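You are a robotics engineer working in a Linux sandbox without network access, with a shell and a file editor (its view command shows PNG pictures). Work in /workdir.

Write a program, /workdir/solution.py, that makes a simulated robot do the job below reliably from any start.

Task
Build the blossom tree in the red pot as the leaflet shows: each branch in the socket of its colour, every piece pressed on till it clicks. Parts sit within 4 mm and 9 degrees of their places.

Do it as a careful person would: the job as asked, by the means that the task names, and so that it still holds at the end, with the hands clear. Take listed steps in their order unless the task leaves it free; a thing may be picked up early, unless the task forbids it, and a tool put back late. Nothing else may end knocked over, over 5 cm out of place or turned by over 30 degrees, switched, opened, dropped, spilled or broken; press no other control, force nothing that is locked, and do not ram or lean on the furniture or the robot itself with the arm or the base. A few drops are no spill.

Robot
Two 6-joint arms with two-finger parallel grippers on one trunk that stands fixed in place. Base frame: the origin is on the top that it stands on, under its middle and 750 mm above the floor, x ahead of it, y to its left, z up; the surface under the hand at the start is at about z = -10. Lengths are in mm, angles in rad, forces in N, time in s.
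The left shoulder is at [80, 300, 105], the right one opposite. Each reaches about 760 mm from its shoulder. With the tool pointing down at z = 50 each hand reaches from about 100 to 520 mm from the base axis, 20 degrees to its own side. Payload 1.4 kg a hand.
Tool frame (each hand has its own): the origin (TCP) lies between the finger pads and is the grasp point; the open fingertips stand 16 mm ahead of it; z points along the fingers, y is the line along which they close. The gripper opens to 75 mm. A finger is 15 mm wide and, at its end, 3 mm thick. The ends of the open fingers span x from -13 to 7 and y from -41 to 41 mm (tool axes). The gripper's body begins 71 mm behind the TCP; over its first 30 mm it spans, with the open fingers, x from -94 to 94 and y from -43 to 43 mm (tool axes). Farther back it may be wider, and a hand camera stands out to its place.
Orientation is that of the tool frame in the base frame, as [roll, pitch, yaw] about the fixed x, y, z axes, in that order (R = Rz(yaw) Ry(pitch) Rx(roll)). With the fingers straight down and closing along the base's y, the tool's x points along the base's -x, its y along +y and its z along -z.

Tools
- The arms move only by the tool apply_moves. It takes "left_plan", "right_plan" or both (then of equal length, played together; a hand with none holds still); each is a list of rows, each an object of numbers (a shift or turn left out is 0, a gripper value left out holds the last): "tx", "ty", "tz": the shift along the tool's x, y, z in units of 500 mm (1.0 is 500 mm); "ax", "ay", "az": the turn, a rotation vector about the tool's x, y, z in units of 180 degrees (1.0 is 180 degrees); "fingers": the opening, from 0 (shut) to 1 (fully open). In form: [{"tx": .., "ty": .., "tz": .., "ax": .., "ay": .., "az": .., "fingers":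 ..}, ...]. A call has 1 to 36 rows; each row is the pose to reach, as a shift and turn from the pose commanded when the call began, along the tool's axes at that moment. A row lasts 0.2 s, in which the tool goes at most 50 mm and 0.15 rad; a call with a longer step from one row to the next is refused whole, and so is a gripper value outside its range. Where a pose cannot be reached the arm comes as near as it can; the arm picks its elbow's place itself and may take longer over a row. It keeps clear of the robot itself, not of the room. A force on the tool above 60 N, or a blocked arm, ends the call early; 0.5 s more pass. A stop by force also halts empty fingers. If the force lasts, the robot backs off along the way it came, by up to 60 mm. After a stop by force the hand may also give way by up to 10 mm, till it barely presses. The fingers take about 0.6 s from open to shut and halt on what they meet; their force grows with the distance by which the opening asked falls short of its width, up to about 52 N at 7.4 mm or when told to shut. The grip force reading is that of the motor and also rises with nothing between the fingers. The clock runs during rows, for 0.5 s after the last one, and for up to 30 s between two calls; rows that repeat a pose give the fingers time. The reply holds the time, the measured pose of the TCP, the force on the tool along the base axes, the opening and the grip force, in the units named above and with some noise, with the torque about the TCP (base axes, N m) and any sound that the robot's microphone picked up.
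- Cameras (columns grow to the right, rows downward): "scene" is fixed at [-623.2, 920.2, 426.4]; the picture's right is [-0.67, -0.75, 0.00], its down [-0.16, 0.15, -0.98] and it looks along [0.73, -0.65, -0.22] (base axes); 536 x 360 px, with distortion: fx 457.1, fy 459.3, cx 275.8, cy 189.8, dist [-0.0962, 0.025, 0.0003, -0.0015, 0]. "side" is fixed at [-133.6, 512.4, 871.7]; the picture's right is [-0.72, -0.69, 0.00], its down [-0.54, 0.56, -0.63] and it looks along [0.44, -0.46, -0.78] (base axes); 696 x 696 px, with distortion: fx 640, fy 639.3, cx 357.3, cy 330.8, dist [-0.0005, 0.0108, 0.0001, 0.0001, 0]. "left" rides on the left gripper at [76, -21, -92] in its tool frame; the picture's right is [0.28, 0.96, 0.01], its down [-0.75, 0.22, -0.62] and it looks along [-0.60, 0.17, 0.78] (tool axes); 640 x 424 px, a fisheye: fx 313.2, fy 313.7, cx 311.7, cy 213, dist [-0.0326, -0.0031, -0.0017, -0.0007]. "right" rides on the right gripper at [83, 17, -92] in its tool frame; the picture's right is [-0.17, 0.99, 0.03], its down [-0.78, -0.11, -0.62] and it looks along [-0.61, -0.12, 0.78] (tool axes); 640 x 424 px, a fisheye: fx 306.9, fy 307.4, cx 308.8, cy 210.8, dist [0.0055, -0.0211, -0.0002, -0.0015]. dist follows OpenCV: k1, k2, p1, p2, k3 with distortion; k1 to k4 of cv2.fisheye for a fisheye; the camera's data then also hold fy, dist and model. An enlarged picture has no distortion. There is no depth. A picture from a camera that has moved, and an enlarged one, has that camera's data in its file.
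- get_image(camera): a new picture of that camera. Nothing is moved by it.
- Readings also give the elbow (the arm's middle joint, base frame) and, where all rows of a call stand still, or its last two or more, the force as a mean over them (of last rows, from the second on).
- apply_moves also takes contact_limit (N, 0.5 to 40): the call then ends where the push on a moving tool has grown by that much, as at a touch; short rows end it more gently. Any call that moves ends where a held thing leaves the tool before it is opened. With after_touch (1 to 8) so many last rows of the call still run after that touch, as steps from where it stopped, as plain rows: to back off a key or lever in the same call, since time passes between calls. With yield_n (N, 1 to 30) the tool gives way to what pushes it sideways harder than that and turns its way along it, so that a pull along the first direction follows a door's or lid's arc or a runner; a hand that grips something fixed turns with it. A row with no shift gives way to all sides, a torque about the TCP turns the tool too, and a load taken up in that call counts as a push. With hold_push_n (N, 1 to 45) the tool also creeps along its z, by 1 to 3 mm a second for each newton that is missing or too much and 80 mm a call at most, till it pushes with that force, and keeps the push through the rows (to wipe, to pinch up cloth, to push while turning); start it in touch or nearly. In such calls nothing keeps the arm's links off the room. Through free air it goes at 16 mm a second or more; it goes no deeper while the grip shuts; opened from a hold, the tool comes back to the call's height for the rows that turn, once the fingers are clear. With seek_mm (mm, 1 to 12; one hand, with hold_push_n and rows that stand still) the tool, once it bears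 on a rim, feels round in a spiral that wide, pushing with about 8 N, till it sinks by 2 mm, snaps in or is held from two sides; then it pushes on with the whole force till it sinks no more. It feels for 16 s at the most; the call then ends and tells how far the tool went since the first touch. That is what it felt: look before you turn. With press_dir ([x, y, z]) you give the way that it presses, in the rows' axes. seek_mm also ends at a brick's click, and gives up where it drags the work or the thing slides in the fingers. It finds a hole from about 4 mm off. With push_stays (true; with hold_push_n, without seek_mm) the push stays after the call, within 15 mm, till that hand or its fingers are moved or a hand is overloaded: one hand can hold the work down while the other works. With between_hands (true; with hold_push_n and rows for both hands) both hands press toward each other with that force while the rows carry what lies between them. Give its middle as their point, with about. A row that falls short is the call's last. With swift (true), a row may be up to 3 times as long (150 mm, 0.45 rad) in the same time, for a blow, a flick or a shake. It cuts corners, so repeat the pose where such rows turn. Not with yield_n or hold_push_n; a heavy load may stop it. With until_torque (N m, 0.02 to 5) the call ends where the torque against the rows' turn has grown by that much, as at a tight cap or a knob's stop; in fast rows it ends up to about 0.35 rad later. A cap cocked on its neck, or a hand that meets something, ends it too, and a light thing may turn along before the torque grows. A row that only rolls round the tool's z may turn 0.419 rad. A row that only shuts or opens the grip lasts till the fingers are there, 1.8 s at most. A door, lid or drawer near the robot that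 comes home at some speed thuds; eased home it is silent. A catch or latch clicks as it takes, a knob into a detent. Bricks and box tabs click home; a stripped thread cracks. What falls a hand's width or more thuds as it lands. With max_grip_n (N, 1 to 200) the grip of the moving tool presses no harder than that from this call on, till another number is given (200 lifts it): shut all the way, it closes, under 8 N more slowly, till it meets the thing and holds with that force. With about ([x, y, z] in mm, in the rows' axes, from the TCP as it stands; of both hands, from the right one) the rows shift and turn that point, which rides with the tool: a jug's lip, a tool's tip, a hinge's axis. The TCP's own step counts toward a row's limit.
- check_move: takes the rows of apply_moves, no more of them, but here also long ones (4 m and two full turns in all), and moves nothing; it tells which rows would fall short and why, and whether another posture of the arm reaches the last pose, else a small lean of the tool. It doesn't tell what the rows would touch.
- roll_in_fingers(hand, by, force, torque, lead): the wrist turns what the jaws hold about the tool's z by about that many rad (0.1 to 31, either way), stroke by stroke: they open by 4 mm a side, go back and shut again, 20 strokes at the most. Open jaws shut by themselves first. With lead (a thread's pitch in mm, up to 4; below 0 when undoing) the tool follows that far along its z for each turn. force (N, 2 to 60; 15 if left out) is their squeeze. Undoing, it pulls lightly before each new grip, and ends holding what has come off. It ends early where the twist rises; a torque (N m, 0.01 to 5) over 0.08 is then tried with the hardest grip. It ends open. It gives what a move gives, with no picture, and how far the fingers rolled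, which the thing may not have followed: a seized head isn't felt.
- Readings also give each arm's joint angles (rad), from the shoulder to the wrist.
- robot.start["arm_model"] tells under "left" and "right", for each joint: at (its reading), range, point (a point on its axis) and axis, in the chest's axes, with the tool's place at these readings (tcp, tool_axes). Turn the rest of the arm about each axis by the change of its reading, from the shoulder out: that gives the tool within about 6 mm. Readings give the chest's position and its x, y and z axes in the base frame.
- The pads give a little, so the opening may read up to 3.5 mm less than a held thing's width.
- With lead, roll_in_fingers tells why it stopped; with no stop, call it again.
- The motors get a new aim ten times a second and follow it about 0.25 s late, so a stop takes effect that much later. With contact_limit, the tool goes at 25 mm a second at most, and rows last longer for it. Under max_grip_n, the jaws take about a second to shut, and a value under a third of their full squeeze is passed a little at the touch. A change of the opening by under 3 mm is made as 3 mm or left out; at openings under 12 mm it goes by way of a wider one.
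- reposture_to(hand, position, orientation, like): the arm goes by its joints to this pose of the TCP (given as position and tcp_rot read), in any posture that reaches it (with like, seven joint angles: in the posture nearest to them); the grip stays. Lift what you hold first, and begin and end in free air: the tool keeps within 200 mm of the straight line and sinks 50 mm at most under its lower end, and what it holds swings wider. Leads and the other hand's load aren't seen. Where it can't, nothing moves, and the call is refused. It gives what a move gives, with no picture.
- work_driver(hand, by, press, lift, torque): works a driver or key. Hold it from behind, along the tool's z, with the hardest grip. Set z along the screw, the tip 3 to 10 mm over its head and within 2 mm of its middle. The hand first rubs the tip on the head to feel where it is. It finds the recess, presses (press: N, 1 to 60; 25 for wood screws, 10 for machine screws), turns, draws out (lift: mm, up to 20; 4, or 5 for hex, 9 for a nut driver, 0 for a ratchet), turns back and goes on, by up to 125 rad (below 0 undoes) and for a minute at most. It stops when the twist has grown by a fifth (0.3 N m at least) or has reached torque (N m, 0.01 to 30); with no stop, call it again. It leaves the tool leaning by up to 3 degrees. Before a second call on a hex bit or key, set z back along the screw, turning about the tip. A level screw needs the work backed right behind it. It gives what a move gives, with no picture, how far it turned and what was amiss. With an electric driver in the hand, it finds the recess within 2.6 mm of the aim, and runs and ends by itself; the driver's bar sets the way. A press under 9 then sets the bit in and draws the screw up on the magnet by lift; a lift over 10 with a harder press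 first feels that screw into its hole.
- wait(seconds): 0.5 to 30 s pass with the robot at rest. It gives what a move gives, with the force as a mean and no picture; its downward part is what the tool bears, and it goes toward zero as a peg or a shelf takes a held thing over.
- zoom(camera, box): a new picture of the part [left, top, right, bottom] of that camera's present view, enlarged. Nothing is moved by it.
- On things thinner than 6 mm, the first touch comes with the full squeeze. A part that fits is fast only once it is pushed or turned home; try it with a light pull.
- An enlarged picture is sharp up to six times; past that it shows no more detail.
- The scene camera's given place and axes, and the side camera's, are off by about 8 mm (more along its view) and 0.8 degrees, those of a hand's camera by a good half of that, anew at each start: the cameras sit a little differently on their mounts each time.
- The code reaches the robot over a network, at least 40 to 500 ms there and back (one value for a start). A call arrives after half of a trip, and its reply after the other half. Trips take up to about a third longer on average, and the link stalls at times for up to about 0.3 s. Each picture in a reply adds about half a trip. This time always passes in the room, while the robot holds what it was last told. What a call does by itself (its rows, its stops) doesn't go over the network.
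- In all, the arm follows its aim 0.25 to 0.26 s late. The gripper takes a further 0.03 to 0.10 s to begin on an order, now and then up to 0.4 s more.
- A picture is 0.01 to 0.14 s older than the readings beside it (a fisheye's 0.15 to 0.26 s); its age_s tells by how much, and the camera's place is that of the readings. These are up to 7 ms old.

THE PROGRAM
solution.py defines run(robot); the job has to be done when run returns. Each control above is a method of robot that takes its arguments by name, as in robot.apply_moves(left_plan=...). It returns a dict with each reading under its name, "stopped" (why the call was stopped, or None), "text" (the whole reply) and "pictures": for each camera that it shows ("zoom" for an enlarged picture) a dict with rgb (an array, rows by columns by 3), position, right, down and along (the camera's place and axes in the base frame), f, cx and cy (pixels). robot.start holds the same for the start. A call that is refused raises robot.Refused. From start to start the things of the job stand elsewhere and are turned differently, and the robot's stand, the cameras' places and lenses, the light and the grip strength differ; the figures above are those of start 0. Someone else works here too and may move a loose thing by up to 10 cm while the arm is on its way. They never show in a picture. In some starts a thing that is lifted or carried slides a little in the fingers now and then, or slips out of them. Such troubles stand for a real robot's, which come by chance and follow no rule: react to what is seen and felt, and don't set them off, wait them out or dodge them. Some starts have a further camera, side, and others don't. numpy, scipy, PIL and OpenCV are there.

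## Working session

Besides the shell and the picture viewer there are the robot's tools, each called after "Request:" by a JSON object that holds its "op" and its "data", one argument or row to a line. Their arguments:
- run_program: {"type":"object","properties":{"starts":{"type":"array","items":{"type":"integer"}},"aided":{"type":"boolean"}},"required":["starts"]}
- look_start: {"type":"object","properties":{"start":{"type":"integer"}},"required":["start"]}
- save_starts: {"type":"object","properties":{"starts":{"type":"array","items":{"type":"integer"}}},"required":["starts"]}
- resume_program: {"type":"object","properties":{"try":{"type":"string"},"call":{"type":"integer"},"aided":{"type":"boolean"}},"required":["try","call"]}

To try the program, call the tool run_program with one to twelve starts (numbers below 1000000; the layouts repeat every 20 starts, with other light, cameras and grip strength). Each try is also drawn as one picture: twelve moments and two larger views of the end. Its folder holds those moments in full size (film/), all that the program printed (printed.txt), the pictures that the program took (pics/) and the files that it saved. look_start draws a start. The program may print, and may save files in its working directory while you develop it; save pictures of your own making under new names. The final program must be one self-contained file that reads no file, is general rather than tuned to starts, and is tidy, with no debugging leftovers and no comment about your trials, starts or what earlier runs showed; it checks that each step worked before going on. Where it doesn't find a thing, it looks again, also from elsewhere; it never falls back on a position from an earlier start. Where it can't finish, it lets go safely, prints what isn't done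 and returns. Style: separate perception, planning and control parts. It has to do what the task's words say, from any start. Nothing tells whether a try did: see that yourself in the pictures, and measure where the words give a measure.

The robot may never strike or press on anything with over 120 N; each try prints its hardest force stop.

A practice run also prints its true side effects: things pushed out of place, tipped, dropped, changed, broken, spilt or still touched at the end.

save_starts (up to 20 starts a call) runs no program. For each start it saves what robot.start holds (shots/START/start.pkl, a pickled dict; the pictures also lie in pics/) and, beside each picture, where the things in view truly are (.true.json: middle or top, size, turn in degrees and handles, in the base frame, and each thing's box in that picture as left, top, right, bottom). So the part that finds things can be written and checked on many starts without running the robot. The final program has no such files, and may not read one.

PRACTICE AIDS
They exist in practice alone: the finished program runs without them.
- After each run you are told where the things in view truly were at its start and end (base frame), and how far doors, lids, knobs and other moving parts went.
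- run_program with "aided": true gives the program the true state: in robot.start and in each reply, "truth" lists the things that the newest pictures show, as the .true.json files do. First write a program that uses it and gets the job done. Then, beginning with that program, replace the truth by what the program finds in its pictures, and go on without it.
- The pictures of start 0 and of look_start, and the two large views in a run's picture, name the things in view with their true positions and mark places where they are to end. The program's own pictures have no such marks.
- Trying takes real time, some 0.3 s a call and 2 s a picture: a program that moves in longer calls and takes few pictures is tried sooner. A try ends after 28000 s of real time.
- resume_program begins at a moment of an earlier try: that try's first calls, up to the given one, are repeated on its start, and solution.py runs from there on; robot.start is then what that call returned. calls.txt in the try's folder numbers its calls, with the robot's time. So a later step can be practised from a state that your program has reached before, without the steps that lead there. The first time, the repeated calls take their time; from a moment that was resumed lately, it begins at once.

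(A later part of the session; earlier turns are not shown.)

```bash
cd /workdir; cat src/30_perception.py
```

```text
# ======================================================================================
# Perception: one Kalman filter holds the errors of both arms and the poses of all things.
# It is fed by the outlines of the things in the pictures of the hands' cameras.
# ======================================================================================


class Belief:
    """What is known of the arms and the things, with the covariance of its errors."""

    def __init__(self):
        self.cov = np.zeros((0, 0))
        self.scale, self.scale_index = 1.0, self.reserve([0.05]).start
        self.table, self.table_index = -5.0, self.reserve([6.0]).start
        self.arms, self.things, self.fixtures = [], [], []

    def reserve(self, spreads):
        old = len(self.cov)
        self.cov = np.pad(self.cov, (0, len(spreads)))
        self.cov[old:, old:] = np.diag(np.square(spreads))
        return slice(old, len(self.cov))

    def loosen(self, index, spreads):
        self.cov[index, index] += np.diag(np.square(spreads))

    def fade(self, index, share):
        self.cov[index] *= share
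        self.cov[:, index] *= share

    def nudge(self, step):
        self.scale += step[self.scale_index]
        self.table += step[self.table_index]
        for item in self.arms + self.things:
            item.nudge(step)

    def snapshot(self):
        state = dict(vars(self), cov=self.cov.copy(), things=list(self.things))
        return [(self, state)] + [(item, dict(vars(item))) for item in self.arms + self.things]

    def restore(self, snapshot):
        for item, state in snapshot:
            vars(item).update(state)
        self.cov, self.things = self.cov.copy(), list(self.things)

    @contextmanager
    def imagining(self):
        """Whatever is changed in the belief meanwhile is undone afterwards."""
        before = self.snapshot()
        try:
            yield
        finally:
            self.restore(before)

    def solve(self, rows, weight, pull, taken):
        """One step of an iterated update; gives the whole correction and the new covariance."""
        spread = self.cov @ rows.T
        gain = spread @ np.linalg.inv(np.eye(len(rows)) + weight @ rows @ spread)
        cov = self.cov - gain @ weight @ spread.T
        return gain @ (pull + weight @ rows @ taken), (cov + cov.T) / 2

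    def add(self, name, shape):
        """A new thing, which is out of the way till it is found."""
        self.things.append(Thing(self, name, shape))
        return self.things[-1]


class Arm:
    """Where an arm and its camera truly are, given what its motors read."""

    SLACK = 0.09 * DEG

    def __init__(self, belief, side, mount, reading):
        self.belief, self.side, self.reading = belief, side, reading
        self.base, self.mount, self.opening = pose(at=SHOULDERS[side]), mount, FULL_OPENING
        self.offset, self.slack, self.gains = np.zeros(6), np.zeros(6), np.ones(3)
        self.sag = np.array([0, 0.08, 0.1, 0.35, 0.5, 0.5]) * DEG
        self.base_index = belief.reserve([10, 10, 10, DEG, DEG, DEG])
        self.mount_index = belief.reserve([3, 3, 7, 0.5 * DEG, 0.5 * DEG, 0.5 * DEG])
        self.offset_index = belief.reserve(np.array([1, 1, 1, 4, 3, 5]) * DEG)
        self.sag_index = belief.reserve(np.array([0, 0.06, 0.08, 0.3, 0.4, 0.4]) * DEG)
        self.slack_index = belief.reserve(np.full(6, self.SLACK))
        self.load = weight_torques(reading)

    def read(self, reading, opening):
        """Takes in new motor readings; the unexplained part of the error fades with motion."""
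        share = np.exp(-norm(reading - self.reading) / 0.3 - 0.03)
        self.belief.fade(self.slack_index, share)
        self.belief.loosen(self.slack_index, np.full(6, self.SLACK * np.sqrt(1 - share**2)))
        self.slack = self.slack * share
        self.reading, self.opening, self.load = reading, opening, weight_torques(reading)

    def nudge(self, step):
        self.base = self.base @ small_pose(step[self.base_index])
        self.mount = self.mount @ small_pose(step[self.mount_index])
        self.offset = self.offset + step[self.offset_index]
        self.sag = self.sag + step[self.sag_index]
        self.slack = self.slack + step[self.slack_index]

    def joints(self):
        return self.reading + self.offset + self.sag * self.load + self.slack

    def reading_for(self, joints):
        rough = joints - self.offset - self.slack
        return rough - self.sag * weight_torques(rough)

    def joints_for(self, tool):
        return joints_for(inverse(self.base) @ tool)

    def room(self, joints):
        return joint_room(joints - self.offset)

    def pose(self):
        return self.base @ tool_pose(self.joints())

    def camera(self):
        return self.pose() @ self.mount

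    def motion(self):
        """How the tool moves with each error of the belief."""
        out = np.zeros((6, len(self.belief.cov)))
        twists = adjoint(self.base) @ joint_twists(self.joints())
        out[:, self.base_index] = adjoint(self.base)
        out[:, self.offset_index] = out[:, self.slack_index] = twists
        out[:, self.sag_index] = twists * self.load
        return out

    def camera_motion(self):
        out = self.motion()
        out[:, self.mount_index] = adjoint(self.camera())
        return out


class Thing:
    """A part whose pose is kept relative to its holder: the room (None), an arm or a part."""

    turn_known, taken_from = False, None

    def __init__(self, belief, name, shape):
        self.belief, self.name, self.shape = belief, name, shape
        self.holder, self.local, self.index = None, pose(at=-500 * X), belief.reserve(np.zeros(6))

    def nudge(self, step):
        self.local = self.local @ small_pose(step[self.index])

    def pose(self):
        return self.local if self.holder is None else self.holder.pose() @ self.local

    def point(self, nominal):
        return carry(self.pose(), self.belief.scale * np.asarray(nominal, float))

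    def centre(self):
        return self.point(self.shape.centre)

    def root(self):
        return self.holder.root() if isinstance(self.holder, Thing) else self

    def motion(self):
        size = (6, len(self.belief.cov))
        out = np.zeros(size) if self.holder is None else self.holder.motion()
        out[:, self.index] = adjoint(self.pose())
        return out

    def put(self, holder, local, spreads):
        self.holder, self.local = holder, local
        self.belief.fade(self.index, 0)
        self.belief.loosen(self.index, spreads)

    def stand(self, frame, height, shift=4.0, spin=4 * DEG):
        """Sets it upright at a nominal height over the table."""
        belief, up, self.turn_known = self.belief, self.index.start + 2, False
        frame = raised(frame, belief.table + belief.scale * height - frame[2, 3])
        self.put(None, frame, [shift, shift, 0.5, 0.3 * DEG, 0.3 * DEG, spin])
        link = np.eye(len(belief.cov))
        link[up, belief.table_index], link[up, belief.scale_index] = 1, height
        belief.cov = link @ belief.cov @ link.T

    def hand_to(self, holder):
        """Changes the holder and keeps the pose."""
        frame, motion = self.pose(), self.motion()
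        self.holder, self.local = holder, frame
        if holder is not None:
            self.local, motion = inverse(holder.pose()) @ frame, motion - holder.motion()
        link = np.eye(len(self.belief.cov))
        link[self.index] = adjoint(inverse(frame)) @ motion
        self.belief.cov = link @ self.belief.cov @ link.T

    def move_to(self, local):
        """Takes another pose in its holder, as uncertain in the holder's axes as before."""
        link = np.eye(len(self.belief.cov))
        link[self.index, self.index] = adjoint(pose(local[:3, :3].T @ self.local[:3, :3]))
        self.local, self.belief.cov = local, link @ self.belief.cov @ link.T

    def loosen(self, shift, spin, frame=None):
        """Allows for an unknown small motion, in the axes of a frame (else its own)."""
        link = np.eye(6) if frame is None else adjoint(inverse(self.pose()) @ frame)
        link = link * np.r_[np.broadcast_to(shift, 3), np.broadcast_to(spin, 3)]
        self.belief.cov[self.index, self.index] += link @ link.T


class Picture:
    """An enlarged, undistorted picture of a hand's camera, with the arm's readings."""

    def __init__(self, data, arm, reading, opening):
        self.arm, self.reading, self.opening = arm, reading, opening
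        self.rgb = cv2.GaussianBlur((data["rgb"] * arm.gains).astype(np.float32), (0, 0), 0.8)
        self.focal = np.array([data["f"], data.get("fy", data["f"])])
        self.middle = np.array([data["cx"], data["cy"]])
        self.size = np.array(self.rgb.shape[1::-1])

    def project(self, points):
        return points[..., :2] / np.maximum(points[..., 2:], 1) * self.focal + self.middle

    def share_shown(self, thing):
        pixels = self.project(carry(inverse(self.arm.camera()), thing.point(thing.shape.points)))
        return np.mean(((pixels > 0) & (pixels < self.size)).all(1))


def grey_gains(rgb):
    """Channel gains that make the commonest tint, that of table and fingers, a middle grey."""
    pixels = np.asarray(rgb, float)[::16, ::16].reshape(-1, 3) + 1
    pixels = pixels[(pixels.max(1) < 250) & (pixels.min(1) > 0.45 * pixels.max(1))]
    tints = pixels / pixels.mean(1, keepdims=True)
    alike = cdist(tints, tints) < 0.07
    grey = alike[alike.sum(1).argmax()]
    return np.sqrt(130 / np.percentile(pixels[grey], 60)) / np.median(tints[grey], 0)


def sample(image, pixels):
    return cv2.remap(image, pixels.astype(np.float32), None, cv2.INTER_LINEAR,
                     borderMode=cv2.BORDER_REPLICATE)


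def likeness(rgb, look):
    """From 0 to 1, how much colours look like a material."""
    hue, saturation, value = cv2.split(cv2.cvtColor(rgb + 2, cv2.COLOR_RGB2HSV))
    middle, tolerance, pale, deep, dim, bright = np.moveaxis(np.asarray(look, np.float32), -1, 0)
    faults = [(abs((hue - middle + 180) % 360 - 180) - tolerance) / 12,
              np.maximum(pale - saturation, saturation - deep) / 0.14,
              np.maximum(dim - value, value - bright) / 40]
    return np.exp(-sum(np.maximum(fault, 0) ** 2 for fault in faults))


def contrast(change):
    grey = change.mean(-1)
    return np.sqrt(grey**2 + 3 * ((change - grey[..., None]) ** 2).sum(-1))


def edge_score(slope, inner, outer):
    """Rates an edge by its contrast and by the material's being on its inner side only."""
    return slope / (slope + 8) * (inner - 0.6 * np.minimum(inner, outer))


class Outline:
    """Visible points of the outline of a thing or of an arm's fingertips, in its own frame."""

    def __init__(self, owner, points, normals, materials):
        self.owner, self.points, self.normals, self.materials = owner, points, normals, materials
        self.hues = np.array(list(HUES.values()))[materials]

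    def place(self, picture, to_camera):
        self.scale = self.owner.belief.scale if isinstance(self.owner, Thing) else 1.0
        self.frame = to_camera @ self.owner.pose()
        self.seen = carry(self.frame, self.scale * self.points)
        self.pixels = picture.project(self.seen)
        self.per_mm = picture.focal[0] / np.median(self.seen[:, 2])


def paint(belief, picture):
    """Draws all solids from far to near; gives the map of their numbers and their outlines."""
    to_camera, solids = inverse(picture.arm.camera()), []
    items = [(thing, thing.shape, belief.scale) for thing in belief.things]
    items += [(arm, Shape(finger_solids(arm.opening)), 1.0) for arm in belief.arms]
    for owner, shape, scale in items:
        seen = carry(to_camera @ owner.pose(), scale * shape.points)
        pixels, starts = picture.project(seen).astype(np.float32), shape.starts[:-1]
        depths = norm(np.add.reduceat(seen, starts), axis=1) / np.diff(shape.starts)
        shown = ((np.minimum.reduceat(seen[:, 2], starts) > 5)
                 & (np.maximum.reduceat(pixels, starts) > 0).all(1)
                 & (np.minimum.reduceat(pixels, starts) < picture.size).all(1))
        for i in np.flatnonzero(shown):
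            hull = starts[i] + cv2.convexHull(pixels[starts[i]:shape.starts[i + 1]],
                                              returnPoints=False)[:, 0]
            solids.append((depths[i], owner, shape.materials[i],
                           np.c_[pixels[hull], np.c_[shape.points[hull], np.ones(len(hull))]
                                 / seen[hull, 2:]]))
    solids.sort(key=lambda solid: -solid[0])
    numbers = np.full(picture.rgb.shape[:2], -1, np.int32)
    for i, solid in enumerate(solids):
        cv2.fillConvexPoly(numbers, np.round(16 * solid[3][:, :2]).astype(np.int32), i, shift=4)
    return numbers, solids


def behind_fingers(belief, picture, points):
    rays = unit(picture.arm.camera()[:3, 3] - points)
    ways = points + np.arange(0, 30, 2)[:, None, None] * rays
    return np.any([in_fingers(carry(inverse(arm.pose()), ways), arm.opening)
                   for arm in belief.arms], (0, 1))


def outlines(belief, picture, owners, spacing=4.0):
    """The outlines that the belief expects in a picture."""
    numbers, solids = paint(belief, picture)
    wanted = [i for i, solid in enumerate(solids) if solid[1] in owners and solid[2] < len(HUES)]
    if not wanted:
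        return []
    begin = np.vstack([solids[i][3] for i in wanted])
    run = np.vstack([np.roll(solids[i][3], -1, 0) for i in wanted]) - begin
    lengths = norm(run[:, :2], axis=1) + 1e-9
    ends = np.cumsum(lengths)
    marks = np.arange(spacing / 2, ends[-1], spacing)
    edge = np.searchsorted(ends, marks)
    at = begin[edge] + run[edge] * (1 - (ends[edge] - marks) / lengths[edge])[:, None]
    inside = (at[:, :2] > 6).all(1) & (at[:, :2] < picture.size - 7).all(1)
    at, edge = at[inside], edge[inside]
    normals = run[edge][:, [1, 0]] * [1, -1] / lengths[edge, None]
    number = np.repeat(wanted, [len(solids[i][3]) for i in wanted])[edge]
    materials = np.array([solid[2] for solid in solids] + [-1])

    def beside(distance):
        return numbers[tuple(np.round(at[:, :2] + distance * normals).astype(int).T[::-1])]

    free = beside(-1.2) == number
    for distance in (1.5, 4):
        behind = materials[beside(distance)]
        free &= (beside(distance) < number) & (behind != materials[number]) & (behind != PLAIN)
    out = []
    for owner in owners:
        own = free & np.array([solid[1] is owner for solid in solids])[number]
        if isinstance(owner, Thing):
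            own[own] = ~behind_fingers(belief, picture, owner.point(at[own, 2:5] / at[own, 5:]))
        if own.sum() >= 12:
            out.append(Outline(owner, at[own, 2:5] / at[own, 5:], normals[own],
                               materials[number[own]]))
    return out


def colour_share(belief, picture, thing, material):
    """How far the picture shows a material where the belief expects it on a thing."""
    numbers, solids = paint(belief, picture)
    family = [other for other in belief.things if other.root() is thing]
    own = [solid[1] in family and MATERIALS[solid[2]] == material for solid in solids]
    pixels = picture.rgb[np.array(own + [False])[numbers]]
    return likeness(pixels[None], HUES[material]).mean() if len(pixels) > 20 else 0.0


def find_edges(picture, outline, reach):
    """For each outline point: how far out along its normal the best edge lies, and its score."""
    steps = np.arange(-np.ceil(reach) - 3, np.ceil(reach) + 3.01, 0.5)
    normals = outline.normals[:, None]
    line = outline.pixels[:, None] + steps[:, None] * normals
    strip = np.mean([sample(picture.rgb, line + side * normals[..., ::-1] * [1, -1])
                     for side in (-1.5, 0, 1.5)], 0)
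    slope, steps = contrast(strip[:, 8:-4] - strip[:, 4:-8]), steps[6:-6]
    like = likeness(strip, outline.hues[:, None])
    score = edge_score(slope, like[:, 2:-10], like[:, 10:-2]) * np.exp(-0.5 * (steps / reach) ** 2)
    score = score[:, 1:-1]
    score *= (slope[:, 1:-1] >= slope[:, :-2]) & (slope[:, 1:-1] > slope[:, 2:])
    rows, best = np.arange(len(score)), score.argmax(1)
    before, peak, after = (slope[rows, best + k] for k in range(3))
    fine = np.clip(0.5 * (before - after) / (before - 2 * peak + after - 1e-6), -0.5, 0.5)
    return steps[best + 1] + 0.5 * fine, score[rows, best]


def find_shift(picture, outline, reach):
    """The shift in the picture, within reach, at which the whole outline fits best; its score."""
    cell = max(1.0, reach / 30, 0.5 * outline.per_mm)
    small = cv2.resize(picture.rgb, None, fx=1 / cell, fy=1 / cell, interpolation=cv2.INTER_AREA)
    span = int(np.ceil(reach / cell))
    chosen = slice(None, None, max(1, len(outline.pixels) // 120))
    pixels, normals = (outline.pixels[chosen] + 0.5) / cell - 0.5, outline.normals[chosen]

    def around(image, at):
        padded, (x, y) = np.pad(image, span + 4, mode="edge"), np.round(at).astype(int).T + 4
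        return np.lib.stride_tricks.sliding_window_view(padded, (2 * span + 1,) * 2)[y, x]

    slope, inner, outer = np.zeros((3, len(pixels), 2 * span + 1, 2 * span + 1), np.float32)
    across, down = (cv2.Sobel(small, -1, *order, scale=0.25) for order in ((1, 0), (0, 1)))
    slopes = [contrast(np.float32(x) * across + np.float32(y) * down) for x, y, _ in ring(16)[:8]]
    bins = np.round(np.arctan2(normals[:, 1], normals[:, 0]) * 8 / np.pi) % 8
    for k in range(8):
        slope[bins == k] = around(np.maximum(slopes[k] - slopes[k - 4], 0) / 2, pixels[bins == k])
    for material in set(outline.materials[chosen]):
        like, own = likeness(small, HUES[MATERIALS[material]]), outline.materials[chosen] == material
        inner[own], outer[own] = (around(like, (pixels + d * normals)[own]) for d in (-1.5, 1.5))
    shifts = np.stack(np.meshgrid(*[np.arange(-span, span + 1)] * 2), -1)
    total = edge_score(slope, inner, outer).mean(0) * (1 - 0.15 * (shifts**2).sum(2) / span**2)
    return cell * shifts.reshape(-1, 2)[total.argmax()], total.max()


def relative_rows(belief, picture, owner, camera_motion):
    """How an owner's pose against the camera, and its size, change with the belief's errors."""
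    rows = np.zeros((7, len(belief.cov)))
    rows[:6] = adjoint(inverse(owner.pose())) @ (owner.motion() - camera_motion)
    rows[6, belief.scale_index] = isinstance(owner, Thing)
    return rows


def outline_rows(picture, outline):
    """How far each outline point moves along its normal with the owner's pose and size."""
    seen = outline.seen
    sideways = outline.normals * picture.focal / seen[:, 2:]
    slope = np.c_[sideways, -(sideways * seen[:, :2]).sum(1) / seen[:, 2]] @ outline.frame[:3, :3]
    return np.c_[slope, np.cross(outline.scale * outline.points, slope),
                 (slope * outline.points).sum(1)]


def evidence(outline, rows, misses, weights):
    """Condenses edge measurements, allowing for blur and for the shapes' own small errors."""
    rows = np.c_[rows, np.ones(len(rows))]
    weight, pull = rows.T @ (rows * weights[:, None]), rows.T @ (weights * misses)
    blur = weight[:7, 7] / (weight[7, 7] + 1 / 0.4**2)
    weight, pull = weight[:7, :7] - np.outer(blur, weight[7, :7]), pull[:7] - blur * pull[7]
    centre = outline.scale * outline.points.mean(0)
    noise = np.zeros((7, 7))
    noise[:6, :6] = adjoint(pose(at=centre)) * ([0.06] * 3 + [0.15 * DEG] * 3)
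    noise[:3, 6] = 0.004 * outline.seen.mean(0) @ outline.frame[:3, :3]
    soften = np.linalg.inv(np.eye(7) + weight @ noise @ noise.T)
    return soften @ weight, soften @ pull


def align(belief, picture, owners):
    """Fits the belief to a picture; gives for each owner the share of its outline that fits."""
    taken, cov, shares = np.zeros(len(belief.cov)), belief.cov, {}
    for stage, reach_mm in enumerate((None, 3.0, 2.0, 1.3, 0.8, 0.5)):
        if stage in (0, 1, 3):
            expected = outlines(belief, picture, owners)
        to_camera, motion = inverse(picture.arm.camera()), picture.arm.camera_motion()
        parts, shares = [], {}
        for outline in expected:
            outline.place(picture, to_camera)
            link, rows = relative_rows(belief, picture, outline.owner, motion), outline_rows(
                picture, outline)
            doubt = np.sqrt(np.percentile((rows @ (link @ belief.cov @ link.T) * rows).sum(1), 90))
            if reach_mm is None:
                if doubt < outline.per_mm:
                    continue
                shift, _ = find_shift(picture, outline, min(3 * doubt, 200))
                misses = outline.normals @ shift
                weights = np.full(len(rows), 8 / len(rows) / outline.per_mm**2)
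            else:
                reach = max(2.5, min(reach_mm * outline.per_mm * max(1, doubt / outline.per_mm / 6),
                                     3 * doubt + outline.per_mm))
                misses, scores = find_edges(picture, outline, reach)
                weights = ((scores > 0.08) * np.minimum(scores / 0.3, 1) / 2
                           / (1 + (misses / (0.4 * reach)) ** 2) ** 2 / max(1, reach / 4) ** 2)
                near = abs(misses) < max(1.2, 0.3 * outline.per_mm)
                shares[outline.owner] = np.mean((scores > 0.08) & near)
            parts.append((link, *evidence(outline, rows, misses, weights)))
        if parts:
            link, weights, pulls = zip(*parts)
            step, cov = belief.solve(np.vstack(link), block_diag(*weights), np.hstack(pulls), taken)
            belief.nudge(step - taken)
            taken = step
    belief.cov = cov
    return shares


FITS = 0.4  # the share of an outline that has to lie on edges for a thing to count as seen


def observe(belief, picture, owners):
    """Takes in those of the owners that the picture bears out; gives their shares."""
    picture.arm.read(picture.reading, picture.opening)
    before = belief.snapshot()
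    while owners:
        shares = align(belief, picture, owners)
        owners = [owner for owner, share in shares.items() if share >= FITS]
        if len(owners) == len(shares):
            return shares
        belief.restore(before)
    return {}


def locate(belief, picture, thing, guesses, reach_mm, companions=()):
    """Fits a thing from the likeliest of some guessed poses in its holder; gives its share."""
    picture.arm.read(picture.reading, picture.opening)
    before, to_camera, rated = belief.snapshot(), inverse(picture.arm.camera()), []
    for guess in guesses:
        thing.local = guess
        for outline in outlines(belief, picture, [thing]):
            outline.place(picture, to_camera)
            rated.append((find_shift(picture, outline, reach_mm * outline.per_mm)[1], guess))
    best, result = 0.0, before
    for _, guess in sorted(rated, key=lambda pair: -pair[0])[:3]:
        belief.restore(before)
        thing.move_to(guess)
        share = observe(belief, picture, [thing, *companions]).get(thing, 0.0)
        if share > best + 0.02:
            best, result = share, belief.snapshot()
    belief.restore(result)
    return best


def fit_mount(belief, pictures):
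    """Finds a camera's place on its hand from pictures of the fingers; tells if that worked."""
    arm, before = pictures[0].arm, belief.snapshot()
    best, result = 0.7, before
    for depth in (0, 5, -5, 10, -10, 15, -15):
        belief.restore(before)
        arm.mount = arm.mount @ pose(at=depth * Z)
        share = min(observe(belief, picture, [arm]).get(arm, 0) for picture in pictures)
        if share > best + 0.02:
            best, result = share, belief.snapshot()
    belief.restore(result)
    return result is not before


def sweep(belief, pictures, shape, height, area, yaws, sizes=(1.0,), cell=2.0, count=3):
    """Searches an area of the table for an upright shape; gives the best (score, pose) pairs."""
    margin = int(max(norm(p[:2]) for p, _, _ in shape.probes) * belief.scale * max(sizes) / cell) + 2
    xs, ys = (np.arange(low - margin * cell, high + margin * cell, cell) for low, high in area)
    grid = np.stack([*np.meshgrid(xs, ys, indexing="ij"), np.zeros((len(xs), len(ys)))], -1)
    floor, views, layers = belief.table + belief.scale * height, [], {}
    for picture in pictures:
        with belief.imagining():
            picture.arm.read(picture.reading, picture.opening)
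            numbers, solids = paint(belief, picture)
            clear = np.float32([isinstance(s[1], Thing) for s in solids] + [True])[numbers]
            clear[[0, -1]] = clear[:, [0, -1]] = 0
            views.append((picture, inverse(picture.arm.camera()), clear))

    def layer(material, z):
        if (material, z) not in layers:
            total, seen = 0, 0.3
            for picture, to_camera, clear in views:
                pixels = picture.project(carry(to_camera, grid + (floor + z) * Z))
                shown = sample(clear, pixels)
                total = total + shown * likeness(sample(picture.rgb, pixels), HUES[material]) ** 2
                seen = seen + shown
            layers[material, z] = cv2.GaussianBlur(total / seen, (0, 0), 0.7)
        return layers[material, z]

    rows, columns = len(xs) - 2 * margin, len(ys) - 2 * margin
    best, best_yaw = np.full((rows, columns), -np.inf), np.zeros((rows, columns))
    points = np.array([point for point, _, _ in shape.probes])
    for yaw in yaws:
        for size in sizes:
            score = np.zeros((rows, columns), np.float32)
            placed = belief.scale * size * points @ about(Z, yaw).T
            for (x, y, z), (_, material, weight) in zip(placed, shape.probes):
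                i, j = margin + round(x / cell), margin + round(y / cell)
                score += weight * layer(material, 3 * round(z / 3))[i:i + rows, j:j + columns]
            best_yaw[score > best] = yaw
            best = np.maximum(best, score)
    best /= sum(max(weight, 0) for _, _, weight in shape.probes)
    places, found = grid[margin:-margin, margin:-margin] + floor * Z, []
    for _ in range(count):
        peak = np.unravel_index(best.argmax(), best.shape)
        found.append((best[peak], upright(places[peak], best_yaw[peak])))
        best[norm(places - places[peak], axis=2) < 22] = -np.inf
    return found


def spot_flowers(belief, picture, area, height, cell=2.0):
    """Yellow and green patches of a flower's size that no known thing explains.

    Gives (score, kind, place) for each, supposing that it lies at a height over the table.
    """
    picture.arm.read(picture.reading, picture.opening)
    xs, ys = (np.arange(low, high, cell) for low, high in area)
    grid = np.stack(np.meshgrid(xs, ys, belief.table + height, indexing="ij"), -1)[:, :, 0]
    pixels = picture.project(carry(inverse(picture.arm.camera()), grid))
    free = cv2.erode(np.float32(paint(belief, picture)[0] < 0), np.ones((5, 5)), borderValue=0)
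    shown, (red, green, blue) = sample(free, pixels), cv2.split(sample(picture.rgb, pixels))
    offsets = cell / belief.scale * np.moveaxis(np.mgrid[-15:16, -15:16], 0, -1)

    def patch(radius, at=(0, 0)):
        inside = np.float32(norm(offsets - at, axis=2) < radius)
        return inside / inside.sum()

    tints = {"blossom": green - blue - 3 * np.maximum(green - red, 0),
             "sprig": np.minimum(2 * (green - red), green - blue)}
    spots = []
    for kind, tint in tints.items():
        tint = np.maximum(tint, 0)
        middle = cv2.filter2D(tint, -1, patch(13))
        around = np.sort([cv2.filter2D(tint, -1, patch(5, 23 * at[:2])) for at in ring(10)], 0)
        score = (middle - around[-4:].mean(0)) / (middle + 25)
        peaks = ((score == cv2.dilate(score, np.uint8(patch(24) > 0))) & (score > 0.2)
                 & (cv2.filter2D(shown, -1, patch(15)) > 0.9))
        spots += [(value, kind, place) for value, place in zip(score[peaks], grid[peaks])]
    return sorted(spots, key=lambda spot: -spot[0])
```

```bash
cd /workdir; cat src/40_planning.py src/50_control.py
```

```text
# ======================================================================================
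# Planning: free space, paths, viewpoints and grasps
# ======================================================================================

FAR = 40.0  # clearances beyond this are not told apart
AMPLE = 7.5  # a clearance that is as good as any for close work
JOINT_MARGIN = 0.05
CLUTTER = 14.0  # how high over the table all but fingers and parts keep, for the flowers' board


def moved_balls(frames, balls):
    centres = carry(frames, balls[:, :3])
    return np.concatenate([centres, np.broadcast_to(balls[:, 3:], centres.shape[:-1] + (1,))], -1)


def ball_gaps(balls, others):
    return (cdist(balls[:, :3], others[:, :3]) - others[:, 3]).min(1) - balls[:, 3]


class Space:
    """What one arm, with what it holds, has to keep clear of at this moment.

    A wary space counts gaps the less, the farther from the fingertips they are, as a grip that is
    slightly askew shifts those parts the most.
    """

    def __init__(self, belief, arm, opening=None, ignore=(), wary=False):
        self.arm, self.table, self.boxes, self.clumps = arm, belief.table, list(belief.fixtures), []
        self.hand = hand_balls(arm.opening if opening is None else opening, arm.mount[:3, 3])
        for thing in belief.things:
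            if thing in ignore:
                continue
            balls, frame = belief.scale * thing.shape.balls, thing.pose()
            self.boxes += [(frame @ pose(at=belief.scale * middle[:3, 3]), belief.scale * half)
                           for middle, half in thing.shape.boxes]
            if thing.holder is arm:
                self.hand = np.vstack([self.hand, moved_balls(thing.local, balls)])
            elif len(balls):
                self.clumps.append(moved_balls(frame, balls))
        self.opaque, self.wary = list(self.clumps), wary
        for other in belief.arms:
            if other is not arm and other not in ignore:
                frames = [other.base @ frame for frame in links(other.joints())[:5]] + [other.pose()]
                parts = LINK_BALLS + [hand_balls(other.opening, other.mount[:3, 3])]
                self.opaque += [moved_balls(frame, balls) for frame, balls in zip(frames, parts)]
                self.clumps += [balls + [0, 0, 0, 20] for balls in self.opaque[-len(parts):]]
        middles = [clump[:, :3].mean(0) for clump in self.clumps]
        self.bounds = [(m, (norm(c[:, :3] - m, axis=1) + c[:, 3]).max())
                       for m, c in zip(middles, self.clumps)]

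    def gaps(self, balls):
        """The clearance of each ball."""
        centres, radii = balls[:, :3], balls[:, 3]
        gaps = np.minimum(centres[:, 2] - self.table - radii - CLUTTER * (radii > 10), FAR)
        for middle, half in self.boxes:
            beyond = abs(carry(inverse(middle), centres)) - half
            gaps = np.minimum(gaps, norm(np.maximum(beyond, 0), axis=1) - radii)
        for clump, (middle, radius) in zip(self.clumps, self.bounds):
            near = cdist(centres, [middle])[:, 0] - radii - radius < gaps
            if near.any():
                gaps[near] = np.minimum(gaps[near], ball_gaps(balls[near], clump))
        return gaps

    def body(self, joints):
        """The balls of each link and of the hand, in each posture."""
        frames = [self.arm.base @ frame for frame in links(np.nan_to_num(joints))]
        frames[5] = frames[5] @ TOOL_AT_ZERO
        return [moved_balls(frame, balls) for frame, balls in zip(frames, LINK_BALLS + [self.hand])]

    def allowed(self, joints):
        """Whether each posture keeps to the joints' limits and clear of the arm itself."""
        foot, upper, *_, hand = self.body(joints)
        own = [ball_gaps(b, h).min() for h, b in zip(hand, np.concatenate([foot, upper], 1))]
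        return ((self.arm.room(joints) > JOINT_MARGIN / 2) & unfolded(joints - self.arm.offset)
                & (np.array(own) > 8))

    def clearance(self, joints):
        """The least clearance of the arm in each posture."""
        joints = np.atleast_2d(joints)
        moving = np.concatenate(self.body(joints)[1:], 1)
        gaps = self.gaps(moving.reshape(-1, 4)).reshape(moving.shape[:2])
        if self.wary:
            gaps[:, -len(self.hand):] /= np.maximum(1, norm(self.hand[:, :3], axis=1) / 45)
        return np.where(self.allowed(joints), gaps.min(1), -FAR)

    def in_sight(self, eye, target, spare):
        """Whether nothing stands between an eye and the surroundings of a target."""
        near = target + spare * unit(eye - target)
        ray = ball_row([*near, 4], [*eye, 1], 30)
        return all(ball_gaps(ray, clump).min() > 0 for clump in self.opaque)


def plan_path(space, start, goal, gap, rng, rounds):
    """Joint postures from start to goal that keep a gap, or as much of it as the ends allow."""
    arm, ends = space.arm, np.array([start, goal])
    end_gaps = space.clearance(ends) - 0.7

    def free_part(a, b):
        way = np.linspace(a, b, int(norm(b - a) / 0.02) + 2)
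        for begin in range(0, len(way), 16):
            part = way[begin:begin + 16]
            need = np.minimum(gap, (end_gaps + 2.5 * gap * cdist(part, ends)).min(1))
            blocked = space.clearance(part) < need
            if blocked.any():
                return way[max(0, begin + blocked.argmax() - 3)], False
        return b, True

    def grow(tree, towards):
        branch = min(tree, key=lambda path: norm(path[-1] - towards))
        reached, whole = free_part(branch[-1], towards)
        tree.append(branch + [reached])
        return whole

    trees, joined = ([[start]], [[goal]]), False
    if free_part(start, goal)[1]:
        return [start, goal]
    for tree, above in zip(trees, arm.joints_for(raised(arm.base @ tool_pose(ends), 2 * gap))):
        if arm.room(above) > 0:
            grow(tree, above)
    for attempt in range(rounds):
        one, other = trees[attempt % 2], trees[1 - attempt % 2]
        joined = grow(other, one[-1][-1])
        if joined:
            break
        sampled = start + rng.uniform(-0.1, 1.1) * (goal - start) + rng.normal(0, 0.25, 6)
        grow(other, sampled - rng.uniform(0, 0.5) * np.array([0, 0.5, 1, 0, 0, 0]))
    if not joined:
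        return None
    rest, path = trees[0][-1][1:] + trees[1][-1][::-1], [start]
    while rest:
        skip = next((i for i in range(len(rest) - 1, 0, -1) if free_part(path[-1], rest[i])[1]), 0)
        path, rest = path + [rest[skip]], rest[skip + 1:]
    return path


def viewpoints(space, target, distance, gap, rng, cost=None, spare=25.0, aside=0.3, count=6000):
    """Postures from which the arm's camera sees a target past its fingers, the best first.

    cost(joints, directions) rates postures; by default the nearest one is the best.
    """
    arm = space.arm
    outward = target - arm.base[:3, 3]
    turns = tool_turn(np.arctan2(outward[1], outward[0]) + rng.uniform(-1.9, 1.9, count),
                      rng.uniform(-0.3, 1.0, count), rng.normal(0, 0.25, count))
    rays = unit(rng.uniform([-aside, -0.42, 1], [aside, -0.2, 1], (count, 3)))
    in_tool = carry(arm.mount, rays * rng.uniform(*distance, (count, 1)))
    tools = pose(turns, target - (turns @ in_tool[..., None])[..., 0])
    joints = arm.joints_for(tools)
    usable = (arm.room(joints) > 2 * JOINT_MARGIN) & (abs(joints[:, 4]) < 1.1)
    joints, eyes = joints[usable], (tools[usable] @ arm.mount)[:, :3, 3]
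    costs = cost(joints, unit(target - eyes)) if cost else norm(joints - arm.joints(), axis=1)
    for i in np.argsort(costs):
        if space.clearance(joints[i])[0] >= gap and space.in_sight(eyes[i], target, spare):
            yield joints[i]


def fingertips_at(point, headings, tilts, rolls=(0,)):
    """Tool poses with the fingers' ends at a point, for all combinations of angles in degrees."""
    angles = np.meshgrid(headings, tilts, rolls, indexing="ij")
    return pose(tool_turn(*(a.ravel() * DEG for a in angles)), point) @ pose(at=-FINGERTIP)


def fingertips_on(point):
    """Tool poses in which the lowest corner of the shut fingers rests on a point."""
    tools = fingertips_at((0, 0, 0), range(0, 360, 10), range(-5, 41, 5), range(-24, 25, 6))
    corners = carry(tools, FINGERTIP + block([(3.8, 0.9, -1.8)]))
    lowest = corners[np.arange(len(tools)), corners[..., 2].argmin(1)]
    return pose(at=point - lowest + 1.8 * Z) @ tools


def way_out(space, tool, enough=AMPLE):
    """The straight way back from a tool pose that keeps most clear: its clearance and the way."""
    back, best = -tool[:3, 2], (-np.inf, None)
    for way in 40 * unit(np.array([Z + back, Z, back, back + tool[:3, 0]])):
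        along = space.clearance(space.arm.joints_for(pose(at=np.outer([0.25, 0.5, 1], way)) @ tool))
        best = max(best, (min(along.min(), 0.7 * along[-1]), way), key=first)
        if best[0] >= enough and along[-1] > 11:
            break
    return best


def strain(arm, joints, point, force):
    """How far past the joints their aims have to lie for a force at a point."""
    frames, torques = [arm.base @ frame for frame in links(joints)], []
    for frame, axis, pivot in zip(frames, JOINT_AXES, JOINT_POINTS):
        lever = point - frame[..., :3, :3] @ pivot - frame[..., :3, 3]
        torques.append((np.cross(lever, force) * (frame[..., :3, :3] @ axis)).sum(-1))
    return np.stack(torques, -1) / JOINT_STIFFNESS


def rate_pressing(space, tools, point, force):
    """Rates from 0 to 1 how well the arm can press down on a point from each of some tool poses."""
    joints = space.arm.joints_for(tools)
    past = strain(space.arm, joints, point, -force * Z)
    possible = space.arm.room(joints + past) > 0.002 * force
    possible[possible] = space.allowed((joints + past)[possible])
    return np.where(possible, np.exp(-(norm(past, axis=1) / 0.55) ** 2), 0)


def rate_tools(space, tools, rise, weights=1.0):
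    """Rates tool poses to work at, from 0 (unusable) to their weights."""
    arm = space.arm
    joints = arm.joints_for(tools)
    room = np.minimum(arm.room(joints), arm.room(arm.joints_for(raised(tools, rise))))
    bent = np.clip((joints[:, 2] - JOINT_LOW[2] - 0.3) / 0.3, 0, 1)
    usable = (room > JOINT_MARGIN) & (abs(joints[:, 4]) < 1.1)
    ratings = np.where(usable, weights * np.tanh(room / 0.17) * bent, 0)
    chosen = np.flatnonzero(ratings)
    for i, gap in zip(chosen, np.minimum(space.clearance(joints[chosen]), AMPLE)):
        if gap > 1:
            gap = min(gap, way_out(space, tools[i], gap)[0])
        ratings[i] *= max(gap - 1, 0) / (AMPLE - 1)
    return ratings


def rate_presses(space, point, force):
    """Tool poses for pressing on a point with the shut fingers, and their ratings."""
    tools = fingertips_on(point)
    return tools, rate_tools(space, raised(tools, 8), 10, rate_pressing(space, tools, point, force))
# ======================================================================================
# Control: moving the soft arms, gripping, pressing and taking pictures
# ======================================================================================


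class Trouble(Exception):
    """A step did not work out; it may be tried again."""


class BadGrip(Trouble):
    """A thing has to be gripped anew."""


def frame_of(axes, at):
    return pose(Rotation.from_matrix(np.array(axes, float).T).as_matrix(), at)


def camera_frame(data):
    return frame_of([data["right"], data["down"], data["along"]], data["position"])


def rows_needed(start, end):
    step = inverse(start) @ end
    return max(norm(step[:3, 3]) / 40, norm(turn_vector(step)) / 0.13)


class Hand:
    """Drives one arm by joint aims, which it sends as tool poses."""

    def __init__(self, robot, belief, side):
        self.robot, self.side, self.reply, self.heard = robot, side, robot.start, ""
        self.from_base = pose(at=-SHOULDERS[side])
        self.lens = robot.get_image(camera=side)["pictures"][side]
        self.mount = inverse(self.measured()) @ self.from_base @ camera_frame(self.lens)
        self.aim = joints_for(self.measured())
        self.arm = Arm(belief, side, self.mount, self.aim)
        belief.arms.append(self.arm)
        self.swing = self.aim[0]  # of the first link, beyond the backlash
        self.drag, self.bias = np.zeros((2, 6))  # the way that friction acts; the rest of the lag
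        self.friction = JOINT_FRICTION

    def value(self, name):
        return np.array(self.reply[f"{self.side}_{name}"], float)

    def measured(self):
        rotation = Rotation.from_euler("xyz", self.value("tcp_rot")).as_matrix()
        return self.from_base @ pose(rotation, self.value("position"))

    def reading_of(self, tool):
        joints = joints_for(tool)
        self.swing = np.clip(self.swing, joints[0] - SWING_BACKLASH, joints[0] + SWING_BACKLASH)
        return np.r_[self.swing, joints[1:]]

    def sync(self):
        self.arm.read(self.reading_of(self.measured()), float(self.value("opening")))

    def play(self, aims, opening=None, **options):
        """Runs through joint aims, one for each row."""
        steps = [self.aim]
        for aim in aims:
            if not np.isfinite(aim).all():
                raise Trouble("a pose is out of reach")
            count = int(rows_needed(tool_pose(steps[-1]), tool_pose(aim)) / 1.1) + 1
            steps += list(np.linspace(steps[-1], aim, count + 1)[1:])
        for begin in range(1, len(steps), 36):
            self.send(np.array(steps[begin:begin + 36]), opening, options)

    def rows(self, aims):
        steps = inverse(tool_pose(self.aim)) @ tool_pose(aims)
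        return [dict(zip(("tx", "ty", "tz", "ax", "ay", "az"), map(float, row)))
                for row in np.c_[steps[:, :3, 3] / 500, turn_vector(steps) / np.pi]]

    def can_aim_at(self, joints):
        rows = self.rows(np.linspace(self.aim, self.arm.reading_for(joints), 4)[1:])
        return "row 3" not in self.robot.check_move(**{f"{self.side}_plan": rows})["text"]

    def send(self, aims, opening, options):
        rows = self.rows(aims)
        if opening is not None:
            rows[0]["fingers"] = float(np.clip(opening / FULL_OPENING, 0, 1))
        try:
            self.reply = self.robot.apply_moves(**{f"{self.side}_plan": rows}, **options)
        except self.robot.Refused as refusal:
            raise Trouble(f"a move was refused: {refusal}") from None
        self.sync()
        self.heard += str(self.reply.get("heard") or "")
        self.aim, stopped = aims[-1], self.reply["stopped"]
        if stopped or any("out of reach" in key for key in self.reply):
            self.take_aim_anew()
            if stopped or rows_needed(self.measured(), tool_pose(aims[-1])) > 0.6:
                raise Trouble(stopped or "the arm fell short")

    def take_aim_anew(self):
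        """Makes the commanded pose a known one again, after a move that did not run as told."""
        self.aim = joints_for(self.measured())
        try:
            self.reply = self.robot.reposture_to(hand=self.side,
                                                 position=self.value("position").tolist(),
                                                 orientation=self.value("tcp_rot").tolist())
        except self.robot.Refused:
            return
        self.sync()

    def follow(self, path, opening=None, pace=1.0):
        """Goes along true joint postures and slows down at each of them."""
        corners, aims = [self.aim] + [self.arm.reading_for(joints) for joints in path[1:]], []
        for start, end in zip(corners, corners[1:]):
            tools = tool_pose(np.linspace(start, end, 9))
            length = sum(rows_needed(a, b) for a, b in zip(tools, tools[1:])) / pace
            count = np.arange(int(1.1 * length) + 3)
            speeds = np.minimum(np.minimum(count, count[::-1]) + 1, 3)
            aims += list(start + np.outer(np.cumsum(speeds) / speeds.sum(), end - start))
        self.play(aims + 2 * aims[-1:], opening)
        self.drag = np.clip(self.drag + (corners[-1] - corners[-2]) / JOINT_FRICTION, -1, 1)
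        self.bias = 0.4 * self.bias + 0.6 * (self.aim - self.arm.reading - self.drag * self.friction)

    def creep(self, tools, opening=None, free=True):
        """Goes through true tool poses, aiming past each by the lag that friction causes.

        A move that ends in free air also teaches that lag.
        """
        arm, aims, last = self.arm, [], self.arm.reading
        for joints in arm.joints_for(tools):
            wanted = arm.reading_for(joints)
            self.drag = np.clip(self.drag + np.nan_to_num(wanted - last) / (0.12 * DEG), -1, 1)
            aims.append(wanted + self.bias + self.drag * self.friction)
            last = wanted
        self.play(aims + aims[-1:], opening)
        if free:
            lag = last - arm.reading
            lag /= max(1, norm(lag) / (0.7 * DEG))
            self.bias, self.friction = self.bias + 0.3 * lag, self.friction + 0.04 * lag * self.drag

    def line(self, goal, step=6.0, **options):
        """Goes straight to a true tool pose, by a step for each row and slower at the end."""
        start = self.arm.pose()
        count = int(40 * rows_needed(start, goal) / step + 0.5) + 1
        self.creep(between(start, goal, 1 - np.linspace(1, 0, count + 1)[1:] ** 1.5), **options)

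    def feel_down(self, start, goal, radius):
        """Sinks from one tool pose to another in a widening spiral."""
        shares = np.linspace(0, 1, 28)
        aside = radius * (0.2 + 0.8 * shares[:, None]) * np.tile(ring(7), (4, 1))
        self.creep(np.array([*(pose(at=aside) @ between(start, goal, shares)), goal]), free=False)

    def settle(self, goal, point, within=0.8):
        """Homes in on a true tool pose, till a point of the tool is right above or below its place."""
        for _ in range(4):
            miss = carry(goal, point) - carry(self.arm.pose(), point)
            if norm(miss[:2]) < within and abs(miss[2]) < 2:
                break
            self.line(goal)

    def grip(self, opening, force=200):
        self.play([self.aim], opening, max_grip_n=force)

    def holds(self):
        return self.arm.opening > 3 and self.value("gripper_force") > 1

    def press(self, point, forces, stir=0.15):
        """Pushes down at a point, harder and harder till there is a click; tells if there was.

        The push leans round in a narrow cone, which frees a peg that jams in its socket.  It ends
        early where the work gives way.
        """
        arm, rest = self.arm, self.aim
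        per_newton = np.array([strain(arm, arm.joints(), point, axis) for axis in (X, Y, Z)])
        cone = stir * np.sin(np.linspace(0, np.pi, 12))[:, None] * np.tile(ring(6), (2, 1)) - Z
        last = 0.0
        for force in () if self.clicked() else forces:
            pushes = np.vstack([np.outer(np.linspace(last, force, 4)[1:], -Z), force * cone])
            lowest, last = arm.pose()[2, 3] - 3 - 0.3 * (force - last), force
            self.play(rest + pushes @ per_newton)
            if self.clicked() or arm.pose()[2, 3] < lowest:
                break
        if last:
            self.play(rest - np.outer(np.linspace(last, 0, 7)[1:], per_newton[2]))
        return self.clicked()

    def clicked(self):
        return "snap" in self.heard or "click" in self.heard

    def picture(self, target, size):
        """An enlarged picture of a ball around a target."""
        height, width = np.shape(self.lens["rgb"])[:2]
        seen = carry(inverse(self.arm.camera()), target)
        angle = np.arctan2(norm(seen[:2]), seen[2])
        middle = [self.lens["cx"], self.lens["cy"]] + self.lens["f"] * angle * unit(seen[:2])
        half = np.full(2, np.clip(self.lens["f"] * size / 2 / norm(seen), 50, 0.45 * height))
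        middle = np.clip(middle, half, [width, height] - half)
        corners = [float(v) for v in np.r_[middle - half, middle + half]]
        data = self.robot.zoom(camera=self.side, box=corners)["pictures"]["zoom"]
        reading = self.reading_of(self.from_base @ camera_frame(data) @ inverse(self.mount))
        return Picture(data, self.arm, reading, self.arm.opening)

    def wide_picture(self):
        return self.picture(carry(self.arm.pose(), 200 * Z), 1000.0)
```

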